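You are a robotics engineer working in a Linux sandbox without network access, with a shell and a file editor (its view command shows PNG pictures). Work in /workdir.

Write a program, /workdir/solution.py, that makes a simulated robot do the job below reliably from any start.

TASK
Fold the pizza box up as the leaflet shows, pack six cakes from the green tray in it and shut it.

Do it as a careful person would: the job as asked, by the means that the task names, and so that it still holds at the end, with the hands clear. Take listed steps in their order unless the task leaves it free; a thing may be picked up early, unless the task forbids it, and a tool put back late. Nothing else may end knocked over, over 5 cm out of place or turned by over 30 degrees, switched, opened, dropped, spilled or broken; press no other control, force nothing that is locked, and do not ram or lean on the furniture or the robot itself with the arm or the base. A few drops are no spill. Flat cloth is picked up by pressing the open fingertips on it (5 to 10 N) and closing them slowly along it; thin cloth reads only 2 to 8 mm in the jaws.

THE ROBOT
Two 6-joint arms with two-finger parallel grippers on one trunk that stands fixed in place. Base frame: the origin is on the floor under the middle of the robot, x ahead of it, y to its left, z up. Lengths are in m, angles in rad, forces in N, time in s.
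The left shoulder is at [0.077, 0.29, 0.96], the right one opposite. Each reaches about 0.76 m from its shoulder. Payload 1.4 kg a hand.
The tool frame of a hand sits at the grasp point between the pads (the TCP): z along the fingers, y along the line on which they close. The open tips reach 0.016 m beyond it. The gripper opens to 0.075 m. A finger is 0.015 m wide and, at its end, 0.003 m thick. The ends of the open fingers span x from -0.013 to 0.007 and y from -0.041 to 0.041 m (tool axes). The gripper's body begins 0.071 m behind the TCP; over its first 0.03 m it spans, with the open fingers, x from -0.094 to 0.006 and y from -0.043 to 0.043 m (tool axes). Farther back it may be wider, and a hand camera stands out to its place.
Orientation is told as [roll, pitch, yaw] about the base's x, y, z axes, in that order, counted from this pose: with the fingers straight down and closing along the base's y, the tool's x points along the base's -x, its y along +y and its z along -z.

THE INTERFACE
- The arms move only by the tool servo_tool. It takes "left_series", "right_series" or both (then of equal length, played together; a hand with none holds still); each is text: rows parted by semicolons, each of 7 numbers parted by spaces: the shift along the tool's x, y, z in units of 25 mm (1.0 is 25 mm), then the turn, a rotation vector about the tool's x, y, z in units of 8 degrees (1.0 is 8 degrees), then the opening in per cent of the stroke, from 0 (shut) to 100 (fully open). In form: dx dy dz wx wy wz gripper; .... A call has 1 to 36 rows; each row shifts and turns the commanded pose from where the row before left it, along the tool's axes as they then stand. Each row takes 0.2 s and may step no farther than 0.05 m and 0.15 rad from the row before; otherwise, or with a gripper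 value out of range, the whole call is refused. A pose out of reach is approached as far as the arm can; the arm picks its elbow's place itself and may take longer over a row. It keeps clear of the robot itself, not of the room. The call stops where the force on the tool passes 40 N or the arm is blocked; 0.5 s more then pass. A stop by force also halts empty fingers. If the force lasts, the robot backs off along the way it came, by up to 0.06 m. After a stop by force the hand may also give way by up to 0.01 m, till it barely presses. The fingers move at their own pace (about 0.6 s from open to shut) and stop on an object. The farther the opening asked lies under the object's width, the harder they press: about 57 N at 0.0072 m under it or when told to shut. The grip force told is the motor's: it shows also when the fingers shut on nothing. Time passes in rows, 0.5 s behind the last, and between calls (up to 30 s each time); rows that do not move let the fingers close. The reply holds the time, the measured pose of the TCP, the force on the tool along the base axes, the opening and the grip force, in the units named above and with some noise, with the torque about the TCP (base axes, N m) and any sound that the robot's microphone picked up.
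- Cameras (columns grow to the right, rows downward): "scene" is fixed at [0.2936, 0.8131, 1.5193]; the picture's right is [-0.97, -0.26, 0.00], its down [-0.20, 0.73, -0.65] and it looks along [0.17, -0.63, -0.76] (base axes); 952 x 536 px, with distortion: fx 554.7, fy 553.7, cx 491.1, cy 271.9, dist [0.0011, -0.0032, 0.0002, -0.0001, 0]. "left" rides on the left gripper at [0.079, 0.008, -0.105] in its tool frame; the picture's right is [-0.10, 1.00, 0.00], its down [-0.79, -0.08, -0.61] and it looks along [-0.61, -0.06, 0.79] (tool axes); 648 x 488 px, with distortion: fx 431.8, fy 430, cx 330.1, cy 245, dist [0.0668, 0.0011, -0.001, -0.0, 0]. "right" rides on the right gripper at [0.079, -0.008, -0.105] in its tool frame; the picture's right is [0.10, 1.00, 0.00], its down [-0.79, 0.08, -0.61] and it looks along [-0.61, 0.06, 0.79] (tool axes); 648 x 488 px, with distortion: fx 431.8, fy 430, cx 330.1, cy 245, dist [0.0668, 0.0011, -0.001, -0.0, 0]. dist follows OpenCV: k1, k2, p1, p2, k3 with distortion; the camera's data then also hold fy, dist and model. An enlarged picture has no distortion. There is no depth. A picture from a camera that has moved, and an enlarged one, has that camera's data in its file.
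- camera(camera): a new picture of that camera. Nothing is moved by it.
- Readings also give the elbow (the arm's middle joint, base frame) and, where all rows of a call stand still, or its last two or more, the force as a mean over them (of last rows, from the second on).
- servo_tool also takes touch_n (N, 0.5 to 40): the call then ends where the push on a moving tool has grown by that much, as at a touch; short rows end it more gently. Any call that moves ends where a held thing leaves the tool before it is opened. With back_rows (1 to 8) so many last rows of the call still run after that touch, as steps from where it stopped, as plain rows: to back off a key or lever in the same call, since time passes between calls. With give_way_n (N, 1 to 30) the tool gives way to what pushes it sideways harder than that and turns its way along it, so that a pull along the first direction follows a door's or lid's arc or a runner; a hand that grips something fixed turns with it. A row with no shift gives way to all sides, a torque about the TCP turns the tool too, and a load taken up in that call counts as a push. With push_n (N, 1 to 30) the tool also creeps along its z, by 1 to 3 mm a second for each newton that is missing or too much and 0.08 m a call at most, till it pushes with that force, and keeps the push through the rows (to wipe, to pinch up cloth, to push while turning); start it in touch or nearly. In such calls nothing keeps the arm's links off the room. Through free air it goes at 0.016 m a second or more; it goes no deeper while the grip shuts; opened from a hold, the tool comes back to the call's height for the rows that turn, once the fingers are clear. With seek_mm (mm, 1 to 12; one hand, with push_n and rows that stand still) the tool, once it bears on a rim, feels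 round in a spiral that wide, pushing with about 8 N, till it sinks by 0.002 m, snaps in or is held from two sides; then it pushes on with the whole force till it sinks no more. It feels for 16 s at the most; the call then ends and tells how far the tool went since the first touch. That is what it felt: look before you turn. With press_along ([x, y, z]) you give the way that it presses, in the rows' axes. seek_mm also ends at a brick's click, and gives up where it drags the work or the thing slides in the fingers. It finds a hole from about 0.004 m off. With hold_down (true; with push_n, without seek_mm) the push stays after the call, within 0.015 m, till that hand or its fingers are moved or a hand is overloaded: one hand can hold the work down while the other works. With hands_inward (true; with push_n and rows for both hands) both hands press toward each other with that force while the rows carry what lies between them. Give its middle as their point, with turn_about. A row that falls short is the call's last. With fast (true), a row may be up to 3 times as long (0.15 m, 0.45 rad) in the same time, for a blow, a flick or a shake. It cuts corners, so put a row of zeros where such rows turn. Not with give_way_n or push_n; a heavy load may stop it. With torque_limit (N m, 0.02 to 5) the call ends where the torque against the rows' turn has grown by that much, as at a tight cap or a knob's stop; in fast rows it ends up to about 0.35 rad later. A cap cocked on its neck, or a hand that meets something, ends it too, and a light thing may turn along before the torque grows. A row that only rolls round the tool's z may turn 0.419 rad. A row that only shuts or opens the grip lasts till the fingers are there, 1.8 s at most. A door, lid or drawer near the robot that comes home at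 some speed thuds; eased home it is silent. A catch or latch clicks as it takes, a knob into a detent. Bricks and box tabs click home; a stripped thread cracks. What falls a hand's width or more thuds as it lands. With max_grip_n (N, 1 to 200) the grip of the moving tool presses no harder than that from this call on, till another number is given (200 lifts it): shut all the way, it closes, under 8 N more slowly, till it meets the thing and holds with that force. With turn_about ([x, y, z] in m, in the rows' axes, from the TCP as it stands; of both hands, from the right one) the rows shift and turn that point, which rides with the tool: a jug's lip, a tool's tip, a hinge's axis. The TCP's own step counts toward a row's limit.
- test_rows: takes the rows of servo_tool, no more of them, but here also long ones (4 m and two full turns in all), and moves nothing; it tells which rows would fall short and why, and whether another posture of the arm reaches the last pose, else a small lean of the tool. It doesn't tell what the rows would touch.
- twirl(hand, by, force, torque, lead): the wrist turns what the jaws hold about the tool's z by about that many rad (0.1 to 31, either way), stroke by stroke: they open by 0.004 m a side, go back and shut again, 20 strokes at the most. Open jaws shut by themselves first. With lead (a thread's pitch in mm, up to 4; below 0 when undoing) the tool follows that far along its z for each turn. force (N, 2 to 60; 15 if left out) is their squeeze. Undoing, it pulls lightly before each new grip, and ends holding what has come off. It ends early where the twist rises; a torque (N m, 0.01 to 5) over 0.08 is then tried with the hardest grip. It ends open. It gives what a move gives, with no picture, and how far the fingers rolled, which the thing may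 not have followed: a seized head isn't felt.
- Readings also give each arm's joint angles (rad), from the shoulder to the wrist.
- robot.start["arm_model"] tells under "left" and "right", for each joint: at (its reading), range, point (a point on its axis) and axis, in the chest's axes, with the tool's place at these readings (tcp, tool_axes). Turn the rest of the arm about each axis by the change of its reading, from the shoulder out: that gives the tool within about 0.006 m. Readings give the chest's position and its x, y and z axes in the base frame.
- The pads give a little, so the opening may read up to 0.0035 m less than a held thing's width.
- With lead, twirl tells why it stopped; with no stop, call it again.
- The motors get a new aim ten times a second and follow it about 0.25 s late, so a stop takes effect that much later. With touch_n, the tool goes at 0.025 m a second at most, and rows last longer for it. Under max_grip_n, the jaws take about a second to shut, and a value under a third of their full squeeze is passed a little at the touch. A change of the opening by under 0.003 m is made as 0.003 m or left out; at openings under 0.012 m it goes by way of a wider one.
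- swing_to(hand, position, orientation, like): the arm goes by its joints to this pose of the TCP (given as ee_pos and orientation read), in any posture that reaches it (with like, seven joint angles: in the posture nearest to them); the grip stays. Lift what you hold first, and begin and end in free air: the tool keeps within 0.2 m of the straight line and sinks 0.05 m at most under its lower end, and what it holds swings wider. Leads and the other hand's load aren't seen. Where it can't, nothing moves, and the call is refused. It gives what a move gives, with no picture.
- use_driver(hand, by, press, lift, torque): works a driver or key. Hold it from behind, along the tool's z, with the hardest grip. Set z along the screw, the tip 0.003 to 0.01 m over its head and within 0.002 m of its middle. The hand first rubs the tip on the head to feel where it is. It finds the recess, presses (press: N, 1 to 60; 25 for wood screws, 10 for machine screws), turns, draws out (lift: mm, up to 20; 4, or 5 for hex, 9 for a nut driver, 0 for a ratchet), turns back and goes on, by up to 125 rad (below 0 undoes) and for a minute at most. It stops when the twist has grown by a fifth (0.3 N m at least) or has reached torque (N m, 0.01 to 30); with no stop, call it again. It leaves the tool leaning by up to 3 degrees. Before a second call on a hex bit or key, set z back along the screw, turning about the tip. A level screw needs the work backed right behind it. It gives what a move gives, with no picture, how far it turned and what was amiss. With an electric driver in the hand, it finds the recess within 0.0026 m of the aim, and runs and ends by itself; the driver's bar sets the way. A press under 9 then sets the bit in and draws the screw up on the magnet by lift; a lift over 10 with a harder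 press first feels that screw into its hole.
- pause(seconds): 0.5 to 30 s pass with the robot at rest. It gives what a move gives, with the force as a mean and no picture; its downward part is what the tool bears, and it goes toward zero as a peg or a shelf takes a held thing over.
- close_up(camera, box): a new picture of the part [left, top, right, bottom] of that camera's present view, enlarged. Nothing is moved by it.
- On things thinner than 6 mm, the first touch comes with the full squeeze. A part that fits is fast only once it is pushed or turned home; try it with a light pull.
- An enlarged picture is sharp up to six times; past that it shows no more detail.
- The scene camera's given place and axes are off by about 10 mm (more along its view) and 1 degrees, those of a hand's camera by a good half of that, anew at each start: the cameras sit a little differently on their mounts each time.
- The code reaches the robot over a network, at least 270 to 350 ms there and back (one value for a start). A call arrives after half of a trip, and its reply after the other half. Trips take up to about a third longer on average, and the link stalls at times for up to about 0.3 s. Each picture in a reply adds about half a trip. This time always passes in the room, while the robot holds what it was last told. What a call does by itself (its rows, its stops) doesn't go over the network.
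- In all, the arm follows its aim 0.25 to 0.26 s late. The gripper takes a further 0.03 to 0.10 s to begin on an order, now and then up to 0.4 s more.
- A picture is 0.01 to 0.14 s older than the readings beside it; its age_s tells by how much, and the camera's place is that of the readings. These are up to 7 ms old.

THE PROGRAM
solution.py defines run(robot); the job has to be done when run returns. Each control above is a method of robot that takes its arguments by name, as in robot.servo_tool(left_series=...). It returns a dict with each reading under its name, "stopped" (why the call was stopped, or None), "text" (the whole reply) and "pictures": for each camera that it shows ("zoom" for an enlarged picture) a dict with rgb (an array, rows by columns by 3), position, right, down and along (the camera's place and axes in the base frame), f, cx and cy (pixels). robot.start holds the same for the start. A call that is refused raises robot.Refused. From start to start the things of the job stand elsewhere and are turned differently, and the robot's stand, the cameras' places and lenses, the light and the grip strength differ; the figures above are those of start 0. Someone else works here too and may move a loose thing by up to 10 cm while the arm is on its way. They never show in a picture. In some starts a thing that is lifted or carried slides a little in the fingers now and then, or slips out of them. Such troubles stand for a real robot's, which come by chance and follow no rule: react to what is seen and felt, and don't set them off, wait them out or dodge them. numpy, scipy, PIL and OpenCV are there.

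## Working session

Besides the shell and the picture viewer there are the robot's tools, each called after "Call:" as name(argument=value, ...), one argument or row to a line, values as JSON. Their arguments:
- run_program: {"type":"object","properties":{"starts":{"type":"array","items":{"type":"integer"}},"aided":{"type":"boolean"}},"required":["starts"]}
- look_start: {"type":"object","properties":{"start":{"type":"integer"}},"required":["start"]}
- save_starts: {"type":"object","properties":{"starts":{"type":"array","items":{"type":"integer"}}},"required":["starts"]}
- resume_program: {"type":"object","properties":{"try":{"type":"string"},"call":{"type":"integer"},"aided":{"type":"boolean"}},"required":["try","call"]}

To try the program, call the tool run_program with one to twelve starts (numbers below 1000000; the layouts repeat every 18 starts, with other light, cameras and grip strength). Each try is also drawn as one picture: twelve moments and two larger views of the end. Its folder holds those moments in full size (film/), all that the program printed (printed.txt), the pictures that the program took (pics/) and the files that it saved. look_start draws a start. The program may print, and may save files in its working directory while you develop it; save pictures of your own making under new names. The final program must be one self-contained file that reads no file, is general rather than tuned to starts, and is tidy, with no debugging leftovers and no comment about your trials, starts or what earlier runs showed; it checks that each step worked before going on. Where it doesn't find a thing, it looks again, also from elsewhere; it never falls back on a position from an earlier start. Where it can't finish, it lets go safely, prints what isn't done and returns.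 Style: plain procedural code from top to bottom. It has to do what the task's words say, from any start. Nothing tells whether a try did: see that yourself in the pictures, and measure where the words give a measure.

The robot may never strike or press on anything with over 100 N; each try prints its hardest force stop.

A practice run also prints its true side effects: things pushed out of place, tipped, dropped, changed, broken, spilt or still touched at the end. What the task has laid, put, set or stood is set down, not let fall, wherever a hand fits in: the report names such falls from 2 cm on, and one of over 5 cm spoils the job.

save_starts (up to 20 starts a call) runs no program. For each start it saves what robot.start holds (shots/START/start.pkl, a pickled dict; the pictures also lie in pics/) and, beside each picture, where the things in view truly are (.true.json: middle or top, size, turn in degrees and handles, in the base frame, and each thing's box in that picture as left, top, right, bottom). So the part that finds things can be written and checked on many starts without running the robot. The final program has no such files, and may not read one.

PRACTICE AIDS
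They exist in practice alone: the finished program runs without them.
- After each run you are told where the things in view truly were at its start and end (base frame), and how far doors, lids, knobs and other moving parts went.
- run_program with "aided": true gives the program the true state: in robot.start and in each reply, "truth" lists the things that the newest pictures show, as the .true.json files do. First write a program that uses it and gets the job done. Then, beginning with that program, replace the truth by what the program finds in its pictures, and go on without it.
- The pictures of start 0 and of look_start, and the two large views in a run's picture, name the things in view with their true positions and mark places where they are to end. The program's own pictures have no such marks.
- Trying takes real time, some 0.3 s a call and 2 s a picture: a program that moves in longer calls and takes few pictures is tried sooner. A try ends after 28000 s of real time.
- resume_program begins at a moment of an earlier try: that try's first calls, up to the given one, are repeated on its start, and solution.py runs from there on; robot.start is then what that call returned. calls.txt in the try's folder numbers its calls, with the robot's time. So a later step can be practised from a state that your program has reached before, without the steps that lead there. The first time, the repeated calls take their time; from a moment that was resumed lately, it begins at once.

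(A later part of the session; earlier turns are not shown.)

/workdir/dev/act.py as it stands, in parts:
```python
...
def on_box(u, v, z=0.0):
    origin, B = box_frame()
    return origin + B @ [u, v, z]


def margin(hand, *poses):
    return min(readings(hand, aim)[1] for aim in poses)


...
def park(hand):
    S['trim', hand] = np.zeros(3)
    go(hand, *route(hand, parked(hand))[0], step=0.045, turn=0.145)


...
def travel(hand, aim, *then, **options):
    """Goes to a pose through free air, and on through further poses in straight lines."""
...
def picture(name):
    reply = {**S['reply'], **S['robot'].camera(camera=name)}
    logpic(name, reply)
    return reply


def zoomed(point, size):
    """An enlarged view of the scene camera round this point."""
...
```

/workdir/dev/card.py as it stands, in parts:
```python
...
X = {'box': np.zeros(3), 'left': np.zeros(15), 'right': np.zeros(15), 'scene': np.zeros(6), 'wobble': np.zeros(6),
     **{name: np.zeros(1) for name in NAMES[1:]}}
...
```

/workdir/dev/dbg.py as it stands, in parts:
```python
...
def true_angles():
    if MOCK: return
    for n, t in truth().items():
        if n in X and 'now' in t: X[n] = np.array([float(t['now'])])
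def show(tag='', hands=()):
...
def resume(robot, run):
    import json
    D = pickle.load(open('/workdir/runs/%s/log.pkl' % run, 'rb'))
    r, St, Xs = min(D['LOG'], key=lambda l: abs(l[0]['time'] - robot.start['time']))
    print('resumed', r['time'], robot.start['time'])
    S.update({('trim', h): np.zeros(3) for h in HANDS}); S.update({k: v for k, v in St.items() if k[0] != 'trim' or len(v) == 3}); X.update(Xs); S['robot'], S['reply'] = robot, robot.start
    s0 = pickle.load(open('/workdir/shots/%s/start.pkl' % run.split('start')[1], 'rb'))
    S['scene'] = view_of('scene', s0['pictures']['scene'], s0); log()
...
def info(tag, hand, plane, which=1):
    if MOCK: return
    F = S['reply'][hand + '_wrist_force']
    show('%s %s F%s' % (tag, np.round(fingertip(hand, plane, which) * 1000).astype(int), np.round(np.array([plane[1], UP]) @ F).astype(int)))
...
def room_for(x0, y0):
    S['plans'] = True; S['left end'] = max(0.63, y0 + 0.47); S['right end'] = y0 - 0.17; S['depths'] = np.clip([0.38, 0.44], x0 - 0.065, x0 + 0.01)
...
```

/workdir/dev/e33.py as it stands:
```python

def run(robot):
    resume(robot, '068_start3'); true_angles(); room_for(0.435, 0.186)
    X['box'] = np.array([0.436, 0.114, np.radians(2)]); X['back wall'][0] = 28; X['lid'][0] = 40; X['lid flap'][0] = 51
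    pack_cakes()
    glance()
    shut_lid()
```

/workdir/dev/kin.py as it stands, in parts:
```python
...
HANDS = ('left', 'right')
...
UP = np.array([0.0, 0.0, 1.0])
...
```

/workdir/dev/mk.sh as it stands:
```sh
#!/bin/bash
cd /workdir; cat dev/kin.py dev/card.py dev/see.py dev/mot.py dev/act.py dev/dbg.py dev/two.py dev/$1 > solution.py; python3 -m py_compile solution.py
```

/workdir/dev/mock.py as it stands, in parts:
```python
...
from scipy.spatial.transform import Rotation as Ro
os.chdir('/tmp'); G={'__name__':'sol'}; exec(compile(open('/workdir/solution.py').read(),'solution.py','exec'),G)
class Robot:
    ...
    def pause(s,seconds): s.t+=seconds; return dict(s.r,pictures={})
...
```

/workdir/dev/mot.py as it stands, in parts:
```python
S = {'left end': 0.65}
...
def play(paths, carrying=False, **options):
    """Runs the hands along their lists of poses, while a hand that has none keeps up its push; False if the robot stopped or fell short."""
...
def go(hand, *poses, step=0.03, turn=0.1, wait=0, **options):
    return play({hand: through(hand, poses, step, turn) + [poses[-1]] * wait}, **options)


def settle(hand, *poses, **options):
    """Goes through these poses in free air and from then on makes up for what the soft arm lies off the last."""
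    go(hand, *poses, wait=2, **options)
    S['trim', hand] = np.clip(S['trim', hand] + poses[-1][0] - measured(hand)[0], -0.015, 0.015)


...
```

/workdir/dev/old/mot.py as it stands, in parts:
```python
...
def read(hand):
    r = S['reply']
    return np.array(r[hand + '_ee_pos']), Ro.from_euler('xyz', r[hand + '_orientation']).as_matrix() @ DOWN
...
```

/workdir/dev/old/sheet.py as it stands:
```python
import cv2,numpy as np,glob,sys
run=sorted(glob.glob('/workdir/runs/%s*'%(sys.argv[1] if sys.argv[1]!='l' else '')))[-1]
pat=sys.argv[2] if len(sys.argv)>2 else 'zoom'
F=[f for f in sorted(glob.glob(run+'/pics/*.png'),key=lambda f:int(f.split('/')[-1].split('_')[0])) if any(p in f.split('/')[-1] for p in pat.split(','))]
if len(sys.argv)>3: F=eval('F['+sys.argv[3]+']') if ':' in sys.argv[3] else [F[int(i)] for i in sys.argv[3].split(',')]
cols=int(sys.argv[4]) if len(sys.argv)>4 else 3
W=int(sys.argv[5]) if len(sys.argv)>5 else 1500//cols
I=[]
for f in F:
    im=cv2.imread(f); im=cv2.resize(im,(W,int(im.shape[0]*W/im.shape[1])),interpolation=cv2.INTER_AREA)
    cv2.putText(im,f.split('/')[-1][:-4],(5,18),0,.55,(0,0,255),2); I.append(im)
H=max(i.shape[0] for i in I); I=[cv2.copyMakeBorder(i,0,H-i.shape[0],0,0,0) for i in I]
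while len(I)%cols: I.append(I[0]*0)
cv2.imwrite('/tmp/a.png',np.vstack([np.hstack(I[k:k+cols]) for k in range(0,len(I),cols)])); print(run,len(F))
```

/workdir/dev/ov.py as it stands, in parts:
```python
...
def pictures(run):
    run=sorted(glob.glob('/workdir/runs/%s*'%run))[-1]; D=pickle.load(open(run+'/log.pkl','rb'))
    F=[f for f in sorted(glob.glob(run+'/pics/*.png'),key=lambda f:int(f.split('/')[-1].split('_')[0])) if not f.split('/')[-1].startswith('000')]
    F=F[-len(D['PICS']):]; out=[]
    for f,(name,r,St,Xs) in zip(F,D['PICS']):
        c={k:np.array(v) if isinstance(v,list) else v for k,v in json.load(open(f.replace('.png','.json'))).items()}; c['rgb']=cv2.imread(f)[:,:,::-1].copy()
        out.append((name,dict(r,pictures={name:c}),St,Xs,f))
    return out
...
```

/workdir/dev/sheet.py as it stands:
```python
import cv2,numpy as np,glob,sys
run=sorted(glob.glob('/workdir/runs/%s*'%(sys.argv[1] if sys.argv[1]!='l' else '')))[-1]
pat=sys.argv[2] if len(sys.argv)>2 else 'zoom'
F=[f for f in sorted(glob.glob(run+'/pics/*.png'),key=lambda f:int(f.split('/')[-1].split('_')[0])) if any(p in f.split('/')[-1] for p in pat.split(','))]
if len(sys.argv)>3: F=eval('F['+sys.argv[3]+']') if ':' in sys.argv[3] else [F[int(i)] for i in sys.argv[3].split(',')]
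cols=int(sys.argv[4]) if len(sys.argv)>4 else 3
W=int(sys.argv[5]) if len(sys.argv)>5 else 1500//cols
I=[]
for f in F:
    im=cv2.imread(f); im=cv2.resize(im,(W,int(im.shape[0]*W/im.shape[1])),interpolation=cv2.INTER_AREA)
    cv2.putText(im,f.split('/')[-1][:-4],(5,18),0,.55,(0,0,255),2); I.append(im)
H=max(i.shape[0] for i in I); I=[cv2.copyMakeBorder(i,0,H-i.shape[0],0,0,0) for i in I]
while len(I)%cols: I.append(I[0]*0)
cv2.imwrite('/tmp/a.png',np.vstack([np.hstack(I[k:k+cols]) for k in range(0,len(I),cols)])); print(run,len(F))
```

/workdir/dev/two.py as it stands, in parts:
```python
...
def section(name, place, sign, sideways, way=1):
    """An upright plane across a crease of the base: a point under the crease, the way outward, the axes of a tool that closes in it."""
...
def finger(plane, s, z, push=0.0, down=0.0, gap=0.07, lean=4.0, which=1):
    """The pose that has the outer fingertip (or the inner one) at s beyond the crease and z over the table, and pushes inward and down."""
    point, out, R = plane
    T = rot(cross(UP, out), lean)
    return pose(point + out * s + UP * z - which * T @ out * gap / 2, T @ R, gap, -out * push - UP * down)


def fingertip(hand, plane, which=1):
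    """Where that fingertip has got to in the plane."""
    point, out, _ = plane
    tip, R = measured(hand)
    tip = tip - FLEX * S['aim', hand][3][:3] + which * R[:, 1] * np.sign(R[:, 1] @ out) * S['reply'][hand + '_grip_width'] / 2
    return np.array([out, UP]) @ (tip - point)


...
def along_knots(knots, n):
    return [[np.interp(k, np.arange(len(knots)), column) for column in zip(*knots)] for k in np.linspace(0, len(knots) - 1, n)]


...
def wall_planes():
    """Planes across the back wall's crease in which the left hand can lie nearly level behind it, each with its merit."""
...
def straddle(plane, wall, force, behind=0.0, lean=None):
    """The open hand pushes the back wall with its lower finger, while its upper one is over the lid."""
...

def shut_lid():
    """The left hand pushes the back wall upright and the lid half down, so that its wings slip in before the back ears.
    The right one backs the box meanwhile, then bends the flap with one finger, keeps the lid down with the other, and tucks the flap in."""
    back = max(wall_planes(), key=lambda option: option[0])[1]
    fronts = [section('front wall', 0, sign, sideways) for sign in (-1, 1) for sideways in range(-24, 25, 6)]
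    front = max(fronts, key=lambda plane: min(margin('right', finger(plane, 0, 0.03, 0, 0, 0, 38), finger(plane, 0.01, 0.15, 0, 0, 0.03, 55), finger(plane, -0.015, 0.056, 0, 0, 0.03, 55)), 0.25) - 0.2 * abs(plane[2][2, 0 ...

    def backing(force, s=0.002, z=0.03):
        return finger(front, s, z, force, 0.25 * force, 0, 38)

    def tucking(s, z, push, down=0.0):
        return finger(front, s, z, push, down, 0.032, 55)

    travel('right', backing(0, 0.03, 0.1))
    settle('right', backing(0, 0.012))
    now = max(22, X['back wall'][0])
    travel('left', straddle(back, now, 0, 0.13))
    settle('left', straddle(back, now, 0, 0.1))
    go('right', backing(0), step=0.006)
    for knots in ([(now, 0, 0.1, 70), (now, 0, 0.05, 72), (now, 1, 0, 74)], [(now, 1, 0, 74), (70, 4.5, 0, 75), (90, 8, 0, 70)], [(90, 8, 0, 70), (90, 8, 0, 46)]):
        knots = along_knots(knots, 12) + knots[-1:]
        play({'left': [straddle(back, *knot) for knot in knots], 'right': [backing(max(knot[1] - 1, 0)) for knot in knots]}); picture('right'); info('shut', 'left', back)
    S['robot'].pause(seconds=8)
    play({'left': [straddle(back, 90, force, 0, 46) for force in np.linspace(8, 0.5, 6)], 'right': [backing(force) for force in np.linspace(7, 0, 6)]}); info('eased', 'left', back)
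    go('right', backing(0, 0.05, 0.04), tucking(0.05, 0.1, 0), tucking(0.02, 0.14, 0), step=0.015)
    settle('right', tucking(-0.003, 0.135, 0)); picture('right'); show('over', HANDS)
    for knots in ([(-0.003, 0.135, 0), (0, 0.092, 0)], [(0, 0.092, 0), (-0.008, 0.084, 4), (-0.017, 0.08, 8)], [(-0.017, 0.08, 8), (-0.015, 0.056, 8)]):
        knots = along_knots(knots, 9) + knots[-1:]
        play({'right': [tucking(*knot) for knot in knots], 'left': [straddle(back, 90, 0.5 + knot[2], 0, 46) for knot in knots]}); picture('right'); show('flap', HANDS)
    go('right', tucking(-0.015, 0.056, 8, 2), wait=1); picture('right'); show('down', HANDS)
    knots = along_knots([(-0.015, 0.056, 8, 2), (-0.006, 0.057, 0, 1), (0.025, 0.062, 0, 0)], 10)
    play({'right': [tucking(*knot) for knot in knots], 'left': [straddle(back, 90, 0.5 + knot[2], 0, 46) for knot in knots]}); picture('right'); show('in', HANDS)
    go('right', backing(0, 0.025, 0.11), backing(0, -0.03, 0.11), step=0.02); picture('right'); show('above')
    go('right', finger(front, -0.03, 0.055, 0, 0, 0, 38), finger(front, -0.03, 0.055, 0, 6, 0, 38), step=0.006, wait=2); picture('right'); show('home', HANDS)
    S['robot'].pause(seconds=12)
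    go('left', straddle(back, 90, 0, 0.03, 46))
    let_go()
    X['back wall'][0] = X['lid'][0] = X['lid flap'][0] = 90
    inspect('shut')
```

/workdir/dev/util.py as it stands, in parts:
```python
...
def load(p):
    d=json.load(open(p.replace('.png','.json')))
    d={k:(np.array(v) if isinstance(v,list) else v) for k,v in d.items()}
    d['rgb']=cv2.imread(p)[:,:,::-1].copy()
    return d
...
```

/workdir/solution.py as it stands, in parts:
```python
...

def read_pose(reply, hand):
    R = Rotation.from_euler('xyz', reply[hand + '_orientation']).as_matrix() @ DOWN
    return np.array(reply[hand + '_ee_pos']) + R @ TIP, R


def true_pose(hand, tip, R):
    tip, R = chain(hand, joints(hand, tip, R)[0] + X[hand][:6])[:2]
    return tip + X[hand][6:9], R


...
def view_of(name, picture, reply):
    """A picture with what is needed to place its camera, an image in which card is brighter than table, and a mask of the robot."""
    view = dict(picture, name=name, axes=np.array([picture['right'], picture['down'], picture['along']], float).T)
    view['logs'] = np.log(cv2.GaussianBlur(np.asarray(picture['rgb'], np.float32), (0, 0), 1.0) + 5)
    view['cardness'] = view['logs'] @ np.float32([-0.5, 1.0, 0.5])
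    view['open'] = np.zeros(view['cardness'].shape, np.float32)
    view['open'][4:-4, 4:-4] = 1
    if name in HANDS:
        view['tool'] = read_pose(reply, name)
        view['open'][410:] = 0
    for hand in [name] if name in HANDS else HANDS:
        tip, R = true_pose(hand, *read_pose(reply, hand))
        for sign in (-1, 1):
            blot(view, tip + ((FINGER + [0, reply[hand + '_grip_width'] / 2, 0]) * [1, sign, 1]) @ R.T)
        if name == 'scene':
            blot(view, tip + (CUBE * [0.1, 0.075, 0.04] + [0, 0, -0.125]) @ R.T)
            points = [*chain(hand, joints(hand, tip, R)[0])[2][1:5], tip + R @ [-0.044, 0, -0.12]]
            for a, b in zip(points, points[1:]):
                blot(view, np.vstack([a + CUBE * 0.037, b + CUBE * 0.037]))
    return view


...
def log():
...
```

View /tmp/a.png

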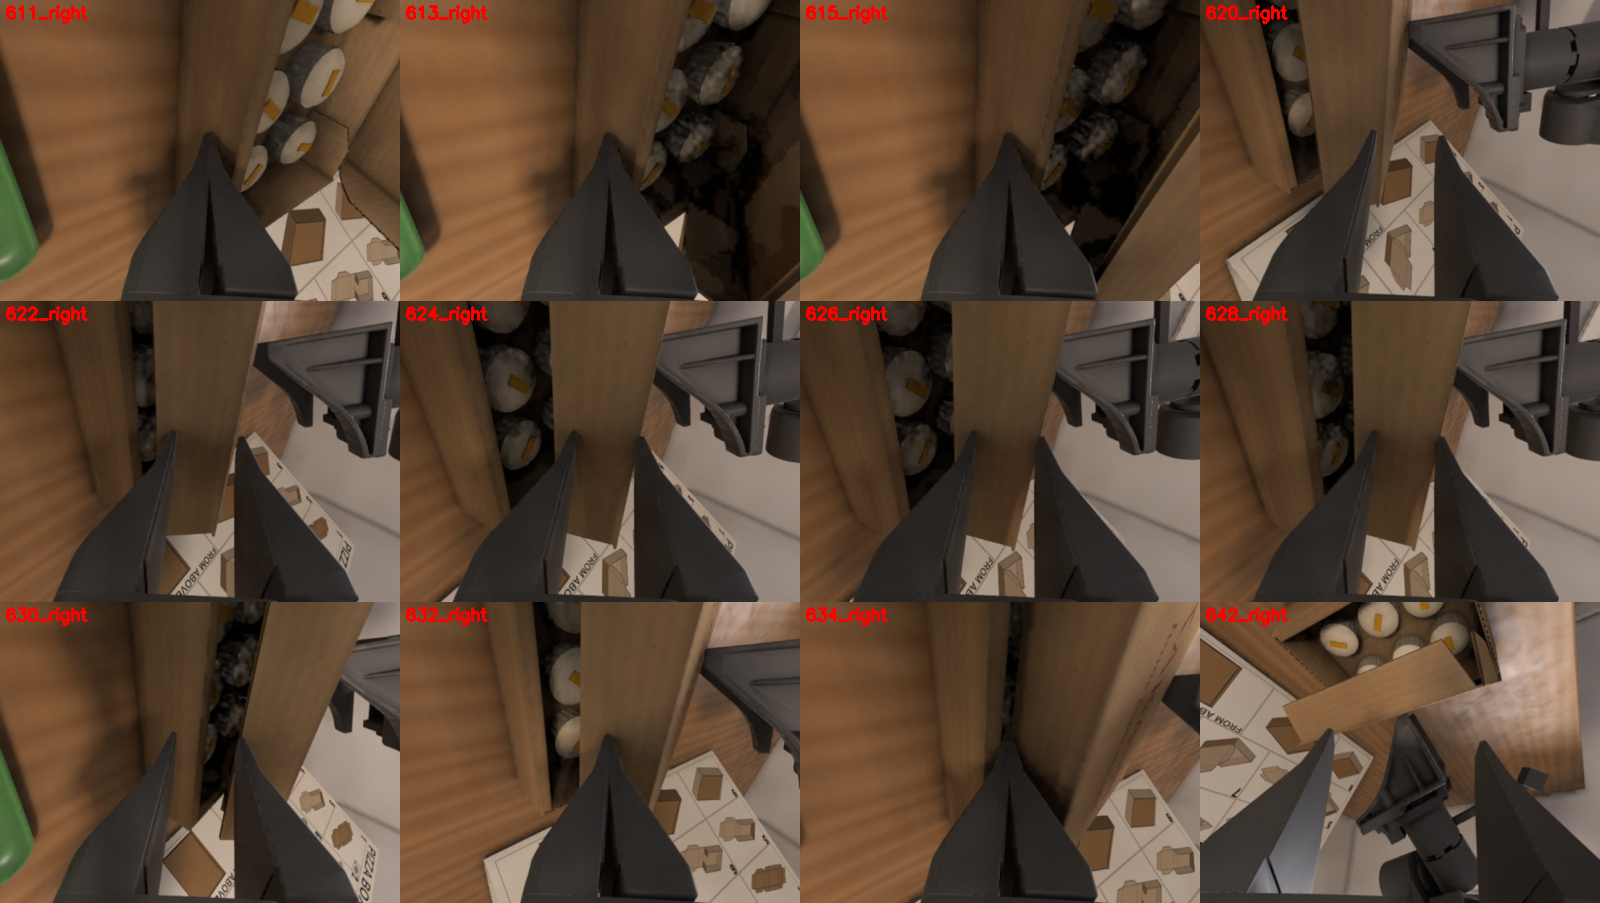

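```bash
cd /workdir && sed -n 600,606p runs/069_start3/calls.txt; python3 - <<'E'
s=open('dev/two.py').read()
i=s.index('def shut_lid():')
s=s[:i]+'''def shut_lid():
    """The left hand pushes the back wall upright and the lid half down, so that its wings slip in before the back ears.
    The right one backs the box meanwhile, then pushes the flap in behind the front wall and presses the lid home."""
    back = max(wall_planes(), key=lambda option: option[0])[1]
    fronts = [section('front wall', 0, sign, sideways) for sign in (-1, 1) for sideways in range(-24, 25, 6)]
    front = max(fronts, key=lambda plane: min(margin('right', *(finger(plane, s, z, 0, 0, 0, 38) for s, z in ((0, 0.03), (-0.04, 0.125)))), 0.25) - 0.2 * abs(plane[2][2, 0]))

    def poking(s, z, push=0.0, down=0.0):
        return finger(front, s, z, push, down, 0, 38)

    def squeeze(*knots):
        """Each knot has the right fingertip's place, its push inward and down, and the left hand's lean."""
        knots = along_knots(knots, 6) + [knots[-1]] * 2
        play({'right': [poking(*knot[:4]) for knot in knots], 'left': [straddle(back, 90, 0.5 + knot[2], 0, knot[4]) for knot in knots]})
        picture('right'); info('sq %s' % np.round(fingertip('left', back) * 1000), 'right', front)

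    travel('right', poking(0.03, 0.1))
    settle('right', poking(0.012, 0.03))
    now = max(22, X['back wall'][0])
    travel('left', straddle(back, now, 0, 0.13))
    settle('left', straddle(back, now, 0, 0.1))
    go('right', poking(0.002, 0.03), step=0.006)
    for knots in ([(now, 0, 0.1, 70), (now, 0, 0.05, 72), (now, 1, 0, 74)], [(now, 1, 0, 74), (70, 4.5, 0, 75), (90, 8, 0, 70)], [(90, 8, 0, 70), (90, 8, 0, 46)]):
        knots = along_knots(knots, 12) + knots[-1:]
        play({'left': [straddle(back, *knot) for knot in knots], 'right': [poking(0.002, 0.03, max(knot[1] - 1, 0), 0.2 * knot[1]) for knot in knots]})
    S['robot'].pause(seconds=8)
    squeeze((0.002, 0.03, 7, 1.6, 46), (0.002, 0.03, 0, 0, 46))
    go('right', poking(0.045, 0.04), poking(0.04, 0.125), step=0.015)
    go('left', straddle(back, 90, 0.5, 0, 37))
    settle('right', poking(-0.002, 0.115)); picture('right'); show('over', HANDS)
    knots = [(-0.002, 0.115, 0, 0, 37), (-0.002, 0.088, 0.5, 1, 37), (-0.009, 0.078, 3.5, 1.5, 37), (-0.019, 0.072, 6, 1, 37), (-0.019, 0.059, 6, 1.5, 28)]
    for k, (a, b) in enumerate(zip(knots, knots[1:])):
        squeeze(a, b)
        for _ in range(2 * (k > 1)):
            off = b[:2] - fingertip('right', front)
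            if np.linalg.norm(off) > 0.003:
                S['trim', 'right'] = S['trim', 'right'] + np.clip(off, -0.008, 0.008) @ [front[1], UP]
                squeeze(b, b)
    squeeze(knots[-1], (0.008, 0.062, 0, 0, 24))
    S['trim', 'right'] = np.zeros(3)
    go('right', poking(0.025, 0.08), poking(0.01, 0.12), poking(-0.04, 0.115), step=0.02); picture('right'); show('above', HANDS)
    squeeze((-0.04, 0.115, 0, 0, 24), (-0.04, 0.08, 0, 1, 24))
    squeeze((-0.04, 0.08, 0, 1, 24), (-0.036, 0.055, 0, 7, 24))
    S['robot'].pause(seconds=15)
    go('left', straddle(back, 90, 0, 0.01, 50), straddle(back, 90, 0, 0.09, 55)); picture('right'); show('left off', HANDS)
    go('right', poking(-0.036, 0.06), poking(-0.02, 0.11), poking(0.08, 0.16), step=0.015); picture('right'); show('off')
    S['robot'].pause(seconds=20)
    park('left')
    zoomed(on_box(0, 0.04, 0.03), 0.2); picture('right'); show('end')
'''
open('dev/two.py','w').write(s)
open('dev/e34.py','w').write('''

def run(robot):
    resume(robot, '069_start3'); true_angles(); room_for(0.435, 0.186)
    X['box'] = np.array([0.432, 0.117, np.radians(1.3)]); X['back wall'][0] = 28; X['lid'][0] = 40; X['lid flap'][0] = 51
    shut_lid()
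''')
E
sh dev/mk.sh e34.py && python3 dev/mock.py 3 602 | grep -v '^[-\[]\|^CARD\|^cakes' | uniq
```

```text
Traceback (most recent call last):
  File "/workdir/dev/mock.py", line 45, in <module>
    G['run'](r); print('mock: time %.0f calls %d pics %d'%(r.t,r.n,r.pics))
    ~~~~~~~~^^^
  File "solution.py", line 1401, in run
    resume(robot, '069_start3'); true_angles(); room_for(0.435, 0.186)
    ~~~~~~^^^^^^^^^^^^^^^^^^^^^
  File "/workdir/dev/mock.py", line 42, in fake
    D=pickle.load(open('/workdir/runs/%s/log.pkl'%run,'rb')); T=float([l.split()[1] for l in open('/workdir/runs/%s/calls.txt'%run) if l.split()[0]==sys.argv[2]][0])
                                                                      ~~~~~~~~~~~~~~~~~~~~~~~~~~~~~~~~~~~~~~~~~~~~~~~~~~~~~~~~~~~~~~~~~~~~~~~~~~~~~~~~~~~~~~~~~~~^^^
IndexError: list index out of range
```

```bash
cd /workdir && wc -l runs/069_start3/calls.txt; head -3 runs/069_start3/calls.txt; grep -n ' 129[0-9]\.' runs/069_start3/calls.txt; tail -3 runs/069_start3/calls.txt
```

```text
572 runs/069_start3/calls.txt
1 7.1 s servo_tool
2 7.5 s camera
3 11.7 s servo_tool
528:528 1290.8 s servo_tool
529:529 1291.2 s camera
530:530 1294.5 s servo_tool
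531:531 1294.8 s camera
532:532 1295.4 s close_up
533:533 1298.5 s servo_tool
570 1388.2 s servo_tool
571 1391.5 s servo_tool
572 1391.8 s camera
```

```bash
cd /workdir && python3 dev/mock.py 3 530 | grep -v '^[-\[]\|^CARD\|^cakes' | uniq
```

```text
resumed 1294.5 1294.5
mock: time 1422 calls 27 pics 18
```

Call:
resume_program(
  try="069_start3",
  call=530,
  aided=true,
)

```text
start 3: the program ran to its end; ended at 1424 s after 48 calls; force stops 0; side effects: none; picture: runs/070_start3/film.png
truly, at the start (base frame, m): pizza box middle [0.435, 0.186, 0.741], turned 6.0 degrees; cake middle [0.452, -0.251, 0.758], turned -1.0 degrees; pizza box inside top [0.435, 0.188, 0.743], turned 6.0 degrees; cake middle [0.454, -0.173, 0.758], turned -1.0 degrees; cake middle [0.376, -0.093, 0.758], turned -1.0 degrees; cake middle [0.374, -0.171, 0.758], turned -1.0 degrees; cake middle [0.372, -0.249, 0.758], turned -1.0 degrees; cake middle [0.456, -0.095, 0.758], turned -1.0 degrees; green tray middle [0.414, -0.172, 0.747], turned -1.0 degrees; pizza box left front ear middle [0.32, 0.066, 0.741], turned to -0.0 degrees (shut 90.0, open 0.0); pizza box left side middle [0.308, 0.173, 0.741], turned to 0.0 degrees (shut 90.0, open 0.0); pizza box front wall middle [0.446, 0.08, 0.741], turned to -0.0 degrees (shut 90.0, open 0.0); pizza box wall top middle [0.449, 0.051, 0.741], turned to -0.0 degrees (shut 90.0, open 0.0); pizza box left back ear middle [0.297, 0.279, 0.741], turned to 0.0 degrees (shut 90.0, open 0.0); pizza box inner wall middle [0.452, 0.023, 0.741], turned to -0.0 degrees (shut 90.0, open 0.0); pizza box back wall middle [0.424, 0.293, 0.741], turned to -0.0 degrees (shut 90.0, open 0.0)
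truly, at the end (base frame, m): pizza box middle [0.435, 0.105, 0.741], turned 2.0 degrees; cake middle [0.49, 0.143, 0.757], turned -74.0 degrees; pizza box inside top [0.435, 0.106, 0.743], turned 2.0 degrees; cake middle [0.427, 0.136, 0.757], turned 4.0 degrees; cake middle [0.375, 0.133, 0.757], turned 18.0 degrees; cake middle [0.488, 0.073, 0.757], turned 34.0 degrees; cake middle [0.431, 0.072, 0.757], turned 50.0 degrees; cake middle [0.375, 0.075, 0.757], turned 41.0 degrees; pizza box wall top middle [0.437, 0.026, 0.793], turned to 83.9 degrees (shut 90.0, open 0.0); pizza box front wall middle [0.437, 0.023, 0.767], turned to 89.5 degrees (shut 90.0, open 0.0); pizza box inner wall middle [0.437, 0.03, 0.768], turned to 95.3 degrees (shut 90.0, open 0.0); pizza box lid flap middle [0.434, 0.158, 0.941], turned to 30.4 degrees (shut 90.0, open 0.0); green tray middle [0.414, -0.172, 0.747], turned -1.0 degrees; pizza box left side middle [0.334, 0.102, 0.767], turned to 90.8 degrees (shut 90.0, open 0.0); pizza box right side middle [0.537, 0.107, 0.767], turned to 89.1 degrees (shut 90.0, open 0.0); pizza box lid middle [0.433, 0.196, 0.854], turned to 56.6 degrees (shut 90.0, open 0.0)
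truly, parts that move: pizza box left front ear turns from 90 (shut) to 0 (open) degrees: -0 at the start, -0 to -0 on the way, -0 at the end; pizza box left side turns from 90 (shut) to 0 (open) degrees: 0 at the start, 0 to 91.2 on the way, 90.8 at the end; pizza box front wall turns from 90 (shut) to 0 (open) degrees: -0 at the start, -0 to 90.5 on the way, 89.5 at the end; pizza box wall top turns from 90 (shut) to 0 (open) degrees: -0 at the start, -0 to 84.1 on the way, 83.9 at the end; pizza box left back ear turns from 90 (shut) to 0 (open) degrees: 0 at the start, 0 to 92 on the way, 89.4 at the end; pizza box inner wall turns from 90 (shut) to 0 (open) degrees: -0 at the start, -0 to 95.3 on the way, 95.3 at the end; pizza box back wall turns from 90 (shut) to 0 (open) degrees: -0 at the start, -0 to 90.6 on the way, 50.4 at the end; pizza box lid flap turns from 90 (shut) to 0 (open) degrees: 50.7 at the start, 8.1 to 132.2 on the way, 30.4 at the end
resumed 1294.5 1295.0
sq [ 6. 40.] [ 1 29] F[1 0] t=1332 box 440,127,4/0 WT=84 FW=90 IW=95 BW=88 L=64 NBE=92 LF=51 NW=92
over t=1338 box 440,120,3/0 BW=85 L=72 NBE=90 | [-18  56  62] d[-1  1 -1] r[ 1 -1 -1] F[3 1 0] g75 | [  1 -79 117] d[1 1 2] r[0 0 0] F[-3 -2 -1] g0
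sq [ 3. 46.] [ 1 83] F[1 1] t=1341 box 440,119,3/0 LF=62 L=76 FBE=89
sq [ 3. 46.] [-6 76] F[5 2] t=1344 LF=84 L=78
sq [-2. 46.] [-24  73] F[4 1] t=1347 box 438,113,3/0 LF=131 L=72
sq [-2. 46.] [-25  73] F[4 1] t=1350 box 437,113,3/0 
sq [-4. 46.] [-24  70] F[1 1] t=1353 box 437,110,3/0 
sq [-10.  50.] [-15  55] F[3 0] t=1356 box 435,105,1/0 BW=87 L=75
sq [-11.  50.] [-16  55] F[5 1] t=1359 
sq [-11.  50.] [-16  55] F[6 1] t=1362 
sq [-8. 53.] [17 58] F[ 0 -3] t=1365 box 435,105,2/0 LF=85 BW=86
above t=1368 LF=78 L=77 | [-21  47  61] d[ 0 -7  6] r[-1  0 -1] F[-1  1  2] g75 | [ -2 -42 113] d[-2  0 -2] r[0 0 0] F[-5 -2  1] g0
sq [-3. 52.] [-39  77] F[1 2] t=1371 LF=70 L=81
sq [-3. 52.] [-34  56] F[1 9] t=1374 L=90 BW=87 LF=15
left off t=1394 LF=8 FW=89 NS=91 FS=89 | [ -3 151  94] d[ 1 -1  1] r[ 1 -1 -1] F[-3 -2  1] g75 | [ -1 -48  53] d[-1 -2 -2] r[0 1 0] F[-1 -1  9] g0
off t=1398 L=57 BW=50
end t=1423 LF=30
```

```bash
cd /workdir && python3 - <<'E'
s=open('dev/two.py').read()
i=s.index('def shut_lid():')
s=s[:i]+'''def shut_lid():
    """The left hand pushes the back wall upright and the lid half down, so that its wings slip in before the back ears.
    The right one backs the box meanwhile. Then its upper finger bends the flap till the lower one meets the front wall,
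    and carries it down behind that wall; last it presses the lid home."""
    back = max(wall_planes(), key=lambda option: option[0])[1]
    fronts = [section('front wall', 0, sign, sideways) for sign in (-1, 1) for sideways in range(-30, 31, 6)]
    front = max(fronts, key=lambda plane: min(margin('right', finger(plane, -0.04, 0.125, 0, 0, 0, 38), *(finger(plane, s, z, 0, 0, 0.033, 58) for s, z in ((0, 0.02), (0.03, 0.09)))), 0.2) - 0.2 * abs(plane[2][2, 0]))

    def poking(s, z, push=0.0, down=0.0):
        return finger(front, s, z, push, down, 0, 38)

    def tucking(s, z, push=0.0, down=0.0):
        return finger(front, s, z, push, down, 0.033, 58)

    def squeeze(shape, *knots):
        """Each knot has the right fingertip's place, its push inward and down, and the left hand's lean."""
        knots = along_knots(knots, 6 * len(knots) - 5) + [knots[-1]] * 2
        play({'right': [shape(*knot[:4]) for knot in knots], 'left': [straddle(back, 90, 0.5 + 0.9 * knot[2], 0, knot[4]) for knot in knots]})
        picture('right'); info('sq %s' % np.round(fingertip('left', back) * 1000), 'right', front)

    travel('right', poking(0.03, 0.1))
    settle('right', poking(0.012, 0.03))
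    now = max(22, X['back wall'][0])
    travel('left', straddle(back, now, 0, 0.13))
    settle('left', straddle(back, now, 0, 0.1))
    go('right', poking(0.002, 0.03), step=0.006)
    for knots in ([(now, 0, 0.1, 70), (now, 0, 0.05, 72), (now, 1, 0, 74)], [(now, 1, 0, 74), (70, 4.5, 0, 75), (90, 8, 0, 70)], [(90, 8, 0, 70), (90, 8, 0, 46)]):
        knots = along_knots(knots, 12) + knots[-1:]
        play({'left': [straddle(back, *knot) for knot in knots], 'right': [poking(0.002, 0.03, max(knot[1] - 1, 0), 0.2 * knot[1]) for knot in knots]})
    S['robot'].pause(seconds=8)
    squeeze(poking, (0.002, 0.03, 7, 1.6, 46), (0.002, 0.03, 0, 0, 46))
    go('right', poking(0.045, 0.04), tucking(0.055, 0.09), step=0.015)
    go('left', straddle(back, 90, 0.5, 0, 33))
    settle('right', tucking(0.024, 0.08)); picture('right'); show('over', HANDS)
    knots = [(0.024, 0.08, 0, 0, 33), (0.017, 0.053, 0.5, 0.5, 33), (0.009, 0.045, 4, 1, 33), (0.002, 0.039, 8, 1, 30), (0.002, 0.02, 8, 4, 20), (0.012, 0.028, 0, 0, 18), (0.035, 0.045, 0, 0, 18)]
    for a, b in zip(knots, knots[1:]):
        squeeze(tucking, a, b)
    go('right', poking(0.025, 0.08), poking(0.01, 0.11), poking(-0.04, 0.11), step=0.02); picture('right'); show('above', HANDS)
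    squeeze(poking, (-0.04, 0.11, 0, 0, 18), (-0.04, 0.075, 0, 1, 18), (-0.036, 0.055, 0, 7, 24))
    S['robot'].pause(seconds=15)
    go('left', straddle(back, 90, 0, 0.01, 50), straddle(back, 90, 0, 0.09, 55)); picture('right'); show('left off', HANDS)
    go('right', poking(-0.036, 0.06), poking(-0.02, 0.11), poking(0.08, 0.16), step=0.015); picture('right'); show('off')
    S['robot'].pause(seconds=20)
    park('left')
    zoomed(on_box(0, 0.04, 0.03), 0.2); picture('right'); show('end')
'''
open('dev/two.py','w').write(s)
E
sh dev/mk.sh e34.py && python3 dev/mock.py 3 530 | grep -v '^[-\[]\|^CARD\|^cakes' | uniq
```

```text
resumed 1294.5 1294.5
CLOSE 29 at 8/9 ['left', 'right'] ['<module>', 'run', 'shut_lid', 'go']
CLOSE 29 at 0/15 ['left', 'right'] ['<module>', 'run', 'shut_lid', 'squeeze']
mock: time 1412 calls 23 pics 14
```

Call:
resume_program(
  try="069_start3",
  call=530,
  aided=true,
)

```text
start 3: the program ran to its end; ended at 1415 s after 40 calls; force stops 0; side effects: none; picture: runs/071_start3/film.png
truly, at the start (base frame, m): pizza box middle [0.435, 0.186, 0.741], turned 6.0 degrees; cake middle [0.452, -0.251, 0.758], turned -1.0 degrees; pizza box inside top [0.435, 0.188, 0.743], turned 6.0 degrees; cake middle [0.454, -0.173, 0.758], turned -1.0 degrees; cake middle [0.376, -0.093, 0.758], turned -1.0 degrees; cake middle [0.374, -0.171, 0.758], turned -1.0 degrees; cake middle [0.372, -0.249, 0.758], turned -1.0 degrees; cake middle [0.456, -0.095, 0.758], turned -1.0 degrees; green tray middle [0.414, -0.172, 0.747], turned -1.0 degrees; pizza box left front ear middle [0.32, 0.066, 0.741], turned to -0.0 degrees (shut 90.0, open 0.0); pizza box left side middle [0.308, 0.173, 0.741], turned to 0.0 degrees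 (shut 90.0, open 0.0); pizza box front wall middle [0.446, 0.08, 0.741], turned to -0.0 degrees (shut 90.0, open 0.0); pizza box wall top middle [0.449, 0.051, 0.741], turned to -0.0 degrees (shut 90.0, open 0.0); pizza box left back ear middle [0.297, 0.279, 0.741], turned to 0.0 degrees (shut 90.0, open 0.0); pizza box inner wall middle [0.452, 0.023, 0.741], turned to -0.0 degrees (shut 90.0, open 0.0); pizza box back wall middle [0.424, 0.293, 0.741], turned to -0.0 degrees (shut 90.0, open 0.0)
truly, at the end (base frame, m): pizza box middle [0.441, 0.13, 0.741], turned 8.0 degrees; pizza box wall top middle [0.452, 0.052, 0.793], turned to 84.0 degrees (shut 90.0, open 0.0); pizza box front wall middle [0.452, 0.048, 0.767], turned to 89.5 degrees (shut 90.0, open 0.0); pizza box inner wall middle [0.451, 0.056, 0.768], turned to 95.1 degrees (shut 90.0, open 0.0); green tray middle [0.414, -0.172, 0.747], turned -1.0 degrees; pizza box lid middle [0.44, 0.137, 0.789], turned to 94.8 degrees (shut 90.0, open 0.0); pizza box right lid wing middle [0.537, 0.148, 0.769], turned to 88.7 degrees (shut 90.0, open 0.0); pizza box right side middle [0.542, 0.144, 0.767], turned to 89.7 degrees (shut 90.0, open 0.0); pizza box back wall middle [0.43, 0.211, 0.767], turned to 87.7 degrees (shut 90.0, open 0.0); pizza box leaflet middle [0.732, 0.211, 0.873], turned -91.0 degrees
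truly, parts that move: pizza box left front ear turns from 90 (shut) to 0 (open) degrees: -0 at the start, -0 to -0 on the way, -0 at the end; pizza box left side turns from 90 (shut) to 0 (open) degrees: 0 at the start, 0 to 90.9 on the way, 90.9 at the end; pizza box front wall turns from 90 (shut) to 0 (open) degrees: -0 at the start, -0 to 90.5 on the way, 89.5 at the end; pizza box wall top turns from 90 (shut) to 0 (open) degrees: -0 at the start, -0 to 84.1 on the way, 84 at the end; pizza box left back ear turns from 90 (shut) to 0 (open) degrees: 0 at the start, 0 to 91.9 on the way, 89.9 at the end; pizza box inner wall turns from 90 (shut) to 0 (open) degrees: -0 at the start, -0 to 95.3 on the way, 95.1 at the end; pizza box back wall turns from 90 (shut) to 0 (open) degrees: -0 at the start, -0 to 90.5 on the way, 87.7 at the end; pizza box lid flap turns from 90 (shut) to 0 (open) degrees: 50.8 at the start, 50.8 to 112.7 on the way, 84.9 at the end
resumed 1294.5 1295.0
sq [ 7. 38.] [ 0 30] F[ 1 -1] t=1332 box 439,128,4/0 WT=84 FW=90 IW=95 BW=89 L=63 NBE=92 LF=51 FBE=92
over t=1338 box 439,119,3/0 L=77 FS=89 | [-20  56  59] d[ 0  1 -1] r[ 1 -1 -1] F[2 1 0] g75 | [  1 -96  95] d[1 0 1] r[0 0 0] F[-2 -1  1] g33
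sq [ 3. 47.] [16 56] F[0 1] t=1341 LF=56
sq [ 4. 47.] [11 50] F[7 2] t=1344 LF=80
sq [ 4. 51.] [ 4 58] F[13  6] t=1348 box 440,121,3/0 LF=82
sq [-11.  57.] [-2 20] F[7 2] t=1351 box 442,130,9/0 LF=112 L=85
sq [-11.  57.] [13 25] F[-1 -1] t=1354 box 441,129,8/0 LF=92
sq [-11.  57.] [36 40] F[ 0 -1] t=1357 
above t=1360 BW=87 | [-17  40  62] d[  4 -12  10] r[-2 -1 -1] F[-2  0  6] g74 | [  0 -40 108] d[ 0  1 -2] r[0 0 0] F[-2 -2  0] g0
sq [-11.  55.] [-29  46] F[0 7] t=1365 LF=85 L=95
left off t=1384 box 441,130,8/0  | [ -4 152  94] d[0 1 1] r[ 1 -1 -1] F[-2 -1  1] g75 | [ -5 -52  44] d[ -5  -6 -11] r[-2  1  0] F[-1 -1  8] g0
off t=1389 FW=89
end t=1413
```

```bash
cd /workdir && python3 dev/sheet.py 071 right,zoom -12: 4 400
```

```text
/workdir/runs/071_start3 12
```

View /tmp/a.png

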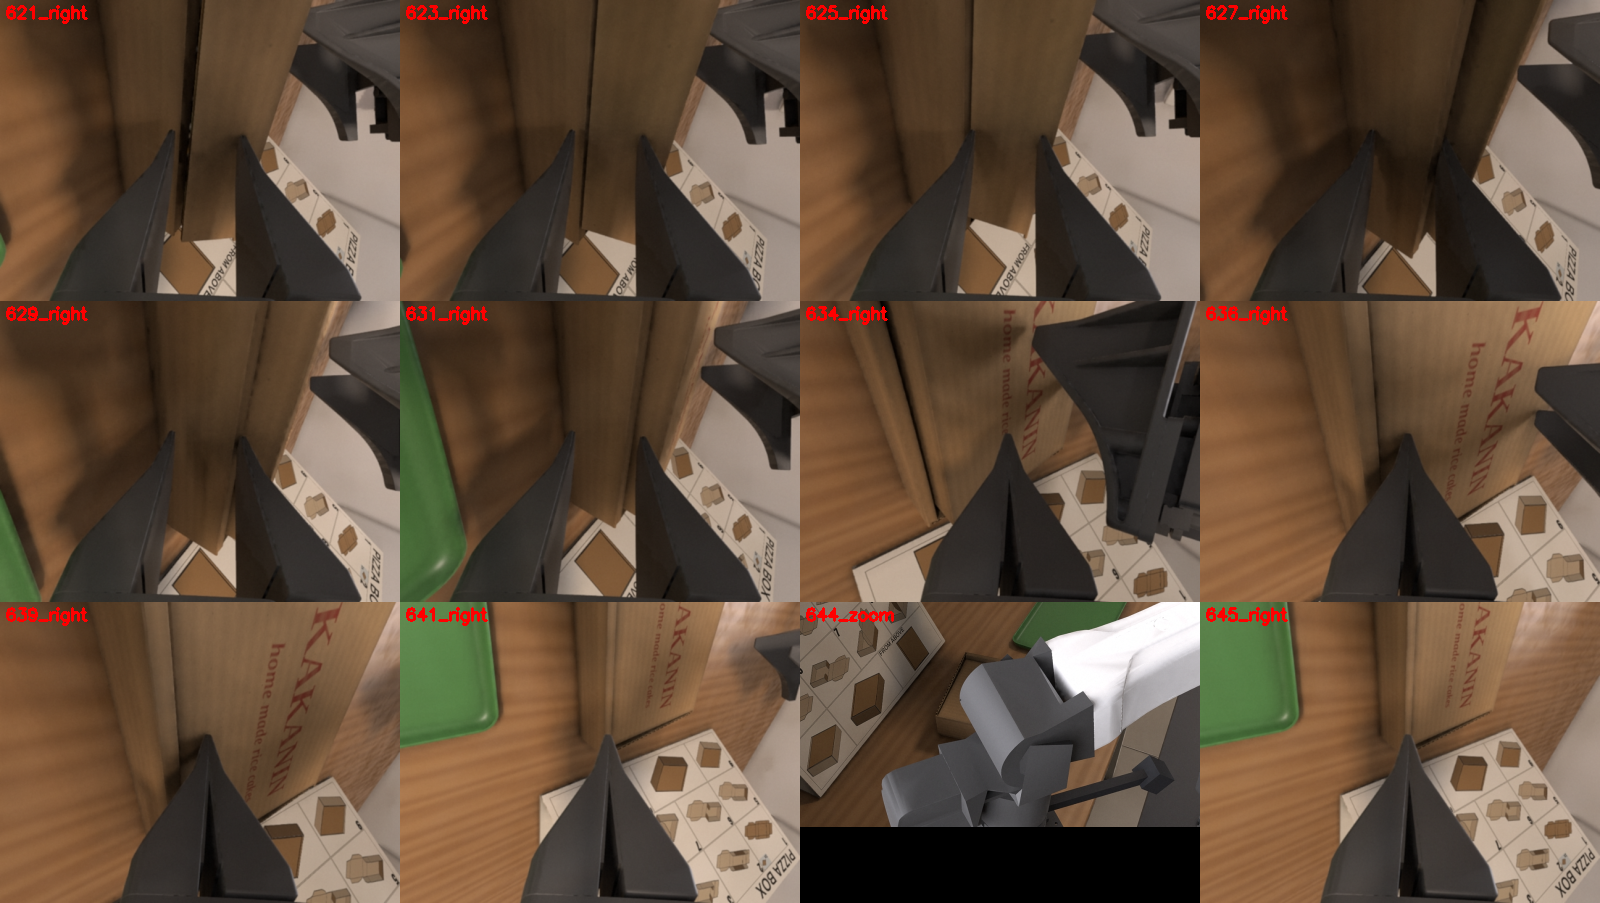

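```bash
cd /workdir && cat > dev/flapgeo.py <<'E'
import pickle,sys,glob,numpy as np
G={'__name__':'s'}; exec(open('/workdir/solution.py').read(),G)
D=pickle.load(open(sorted(glob.glob('/workdir/runs/%s*'%sys.argv[1]))[-1]+'/log.pkl','rb'))
b=None
for name,r,St,Xs in D['PICS'][-int(sys.argv[2]):]:
    G['X'].update(Xs); T={t['name'].replace('pizza box ',''):t for t in r.get('truth',[])}
    if 'pizza box' in T: b=T['pizza box']
    if not b or 'lid flap' not in T: continue
    o=np.array([*b['centre'][:2],.74]); B=G['rot']([0,0,1],b['yaw'])
    c=B.T@(np.array(T['lid flap']['centre'])-o)*1000; phi=T['lid flap']['now']
    # solve theta from z
    th=min(np.arange(-5,60,.1),key=lambda t:abs(52.5+153.3*np.sin(np.radians(t))+21.5*np.sin(np.radians(t-phi))-c[2]))
    f=np.array([-np.cos(np.radians(th-phi)),np.sin(np.radians(th-phi))])*21.5
    out=''
    for h in ('right','left'):
        tip,R=G['true_pose'](h,*G['read_pose'](r,h)); g=r[h+'_grip_width']
        out+=' '+h+str([np.round(B.T@(tip+s*R[:,1]*g/2-o+[.004,.005,0])*1000)[1:].astype(int).tolist() for s in (-1,1)])
    print('%.0f'%r['time'],'th%.0f phi%.0f'%(th,phi),'L',T.get('lid',{}).get('now'),'H',np.round(c[1:]-f),'E',np.round(c[1:]+f),out)
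E
python3 dev/flapgeo.py 071 16; python3 dev/flapgeo.py 070 20
```

```text
1332 th28 phi51 L 63.4 H [-53. 124.] E [-92. 106.]  right[[-87, 30], [-87, 30]] left[[28, 84], [82, 38]]
1338 th17 phi51 L 77.1 H [-60.  97.] E [-96.  73.]  right[[-102, 81], [-84, 109]] left[[32, 72], [87, 46]]
1341 th16 phi56 L 77.5 H [-62.  96.] E [-95.  68.]  right[[-94, 56], [-77, 84]] left[[31, 71], [87, 47]]
1344 th15 phi80 L 78.4 H [-62.  93.] E [-81.  55.]  right[[-88, 49], [-70, 78]] left[[30, 71], [86, 47]]
1348 th16 phi82 L 78.1 H [-62.  95.] E [-79.  55.]  right[[-80, 58], [-64, 86]] left[[26, 72], [83, 50]]
1351 th7 phi112 L 85.4 H [-68.  72.] E [-57.  30.]  right[[-83, 19], [-66, 47]] left[[6, 70], [59, 57]]
1354 th8 phi92 L 85.5 H [-67.  73.] E [-72.  31.]  right[[-100, 25], [-83, 53]] left[[9, 68], [63, 57]]
1357 th7 phi92 L 85.6 H [-67.  72.] E [-72.  30.]  right[[-123, 40], [-105, 68]] left[[9, 68], [63, 57]]
1360 th7 phi92 L 85.6 H [-67.  72.] E [-72.  30.]  right[[-46, 108], [-46, 108]] left[[9, 68], [63, 57]]
1365 th-2 phi85 L 94.8 H [-69.  46.] E [-71.   4.]  right[[-57, 44], [-57, 44]] left[[11, 71], [63, 55]]
1384 th-2 phi85 L 94.8 H [-70.  46.] E [-72.   4.]  right[[-58, 44], [-58, 44]] left[[122, 123], [166, 64]]
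1389 th-2 phi85 L 94.8 H [-70.  46.] E [-72.   4.]  right[[-168, 156], [-168, 156]] left[[123, 123], [166, 64]]
1413 th-2 phi85 L 94.8 H [-70.  46.] E [-72.   4.]  right[[-169, 157], [-169, 157]] left[[369, 239], [426, 239]]
1413 th-2 phi85 L 94.8 H [-70.  46.] E [-72.   4.]  right[[-169, 157], [-169, 157]] left[[369, 239], [426, 239]]
1332 th28 phi51 L 63.6 H [-51. 125.] E [-91. 109.]  right[[-87, 29], [-87, 29]] left[[29, 85], [83, 40]]
1338 th22 phi51 L 72.5 H [-55. 110.] E [-93.  90.]  right[[-77, 117], [-77, 117]] left[[31, 78], [87, 46]]
1341 th18 phi62 L 76.3 H [-60. 100.] E [-91.  70.]  right[[-79, 82], [-79, 82]] left[[31, 77], [87, 45]]
1344 th16 phi84 L 77.9 H [-61.  95.] E [-77.  55.]  right[[-70, 76], [-70, 76]] left[[30, 77], [86, 45]]
1347 th23 phi131 L 72.2 H [-56. 111.] E [-42.  71.]  right[[-45, 72], [-45, 72]] left[[30, 78], [86, 46]]
1350 th23 phi132 L 72.1 H [-55. 112.] E [-41.  72.]  right[[-45, 72], [-45, 72]] left[[30, 78], [86, 46]]
1353 th24 phi131 L 71.2 H [-53. 115.] E [-41.  73.]  right[[-43, 69], [-43, 69]] left[[32, 79], [87, 46]]
1356 th18 phi130 L 75.3 H [-61.  99.] E [-45.  59.]  right[[-46, 54], [-46, 54]] left[[28, 73], [85, 50]]
1359 th18 phi130 L 75.4 H [-61.  99.] E [-45.  59.]  right[[-46, 54], [-46, 54]] left[[28, 73], [85, 50]]
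1362 th18 phi130 L 75.4 H [-61.  99.] E [-45.  59.]  right[[-45, 55], [-45, 55]] left[[28, 73], [84, 50]]
1365 th18 phi85 L 76.0 H [-60. 101.] E [-78.  61.]  right[[-82, 58], [-82, 58]] left[[32, 71], [90, 52]]
1368 th17 phi78 L 76.9 H [-61.  98.] E [-83.  60.]  right[[-25, 113], [-25, 113]] left[[35, 70], [93, 52]]
1371 th12 phi70 L 81.3 H [-65.  85.] E [-88.  49.]  right[[-25, 77], [-25, 77]] left[[37, 69], [96, 52]]
1374 th2 phi15 L 90.4 H [-69.  59.] E [-111.   49.]  right[[-30, 54], [-30, 54]] left[[37, 68], [96, 52]]
1394 th2 phi8 L 90.8 H [-69.  57.] E [-111.   53.]  right[[-31, 53], [-31, 53]] left[[145, 123], [190, 64]]
1423 th60 phi30 L 56.6 H [ 72. 190.] E [ 34. 212.]  right[[-145, 156], [-145, 156]] left[[379, 239], [431, 239]]
1423 th60 phi30 L 56.6 H [ 72. 190.] E [ 34. 212.]  right[[-145, 156], [-145, 156]] left[[379, 239], [431, 239]]
```

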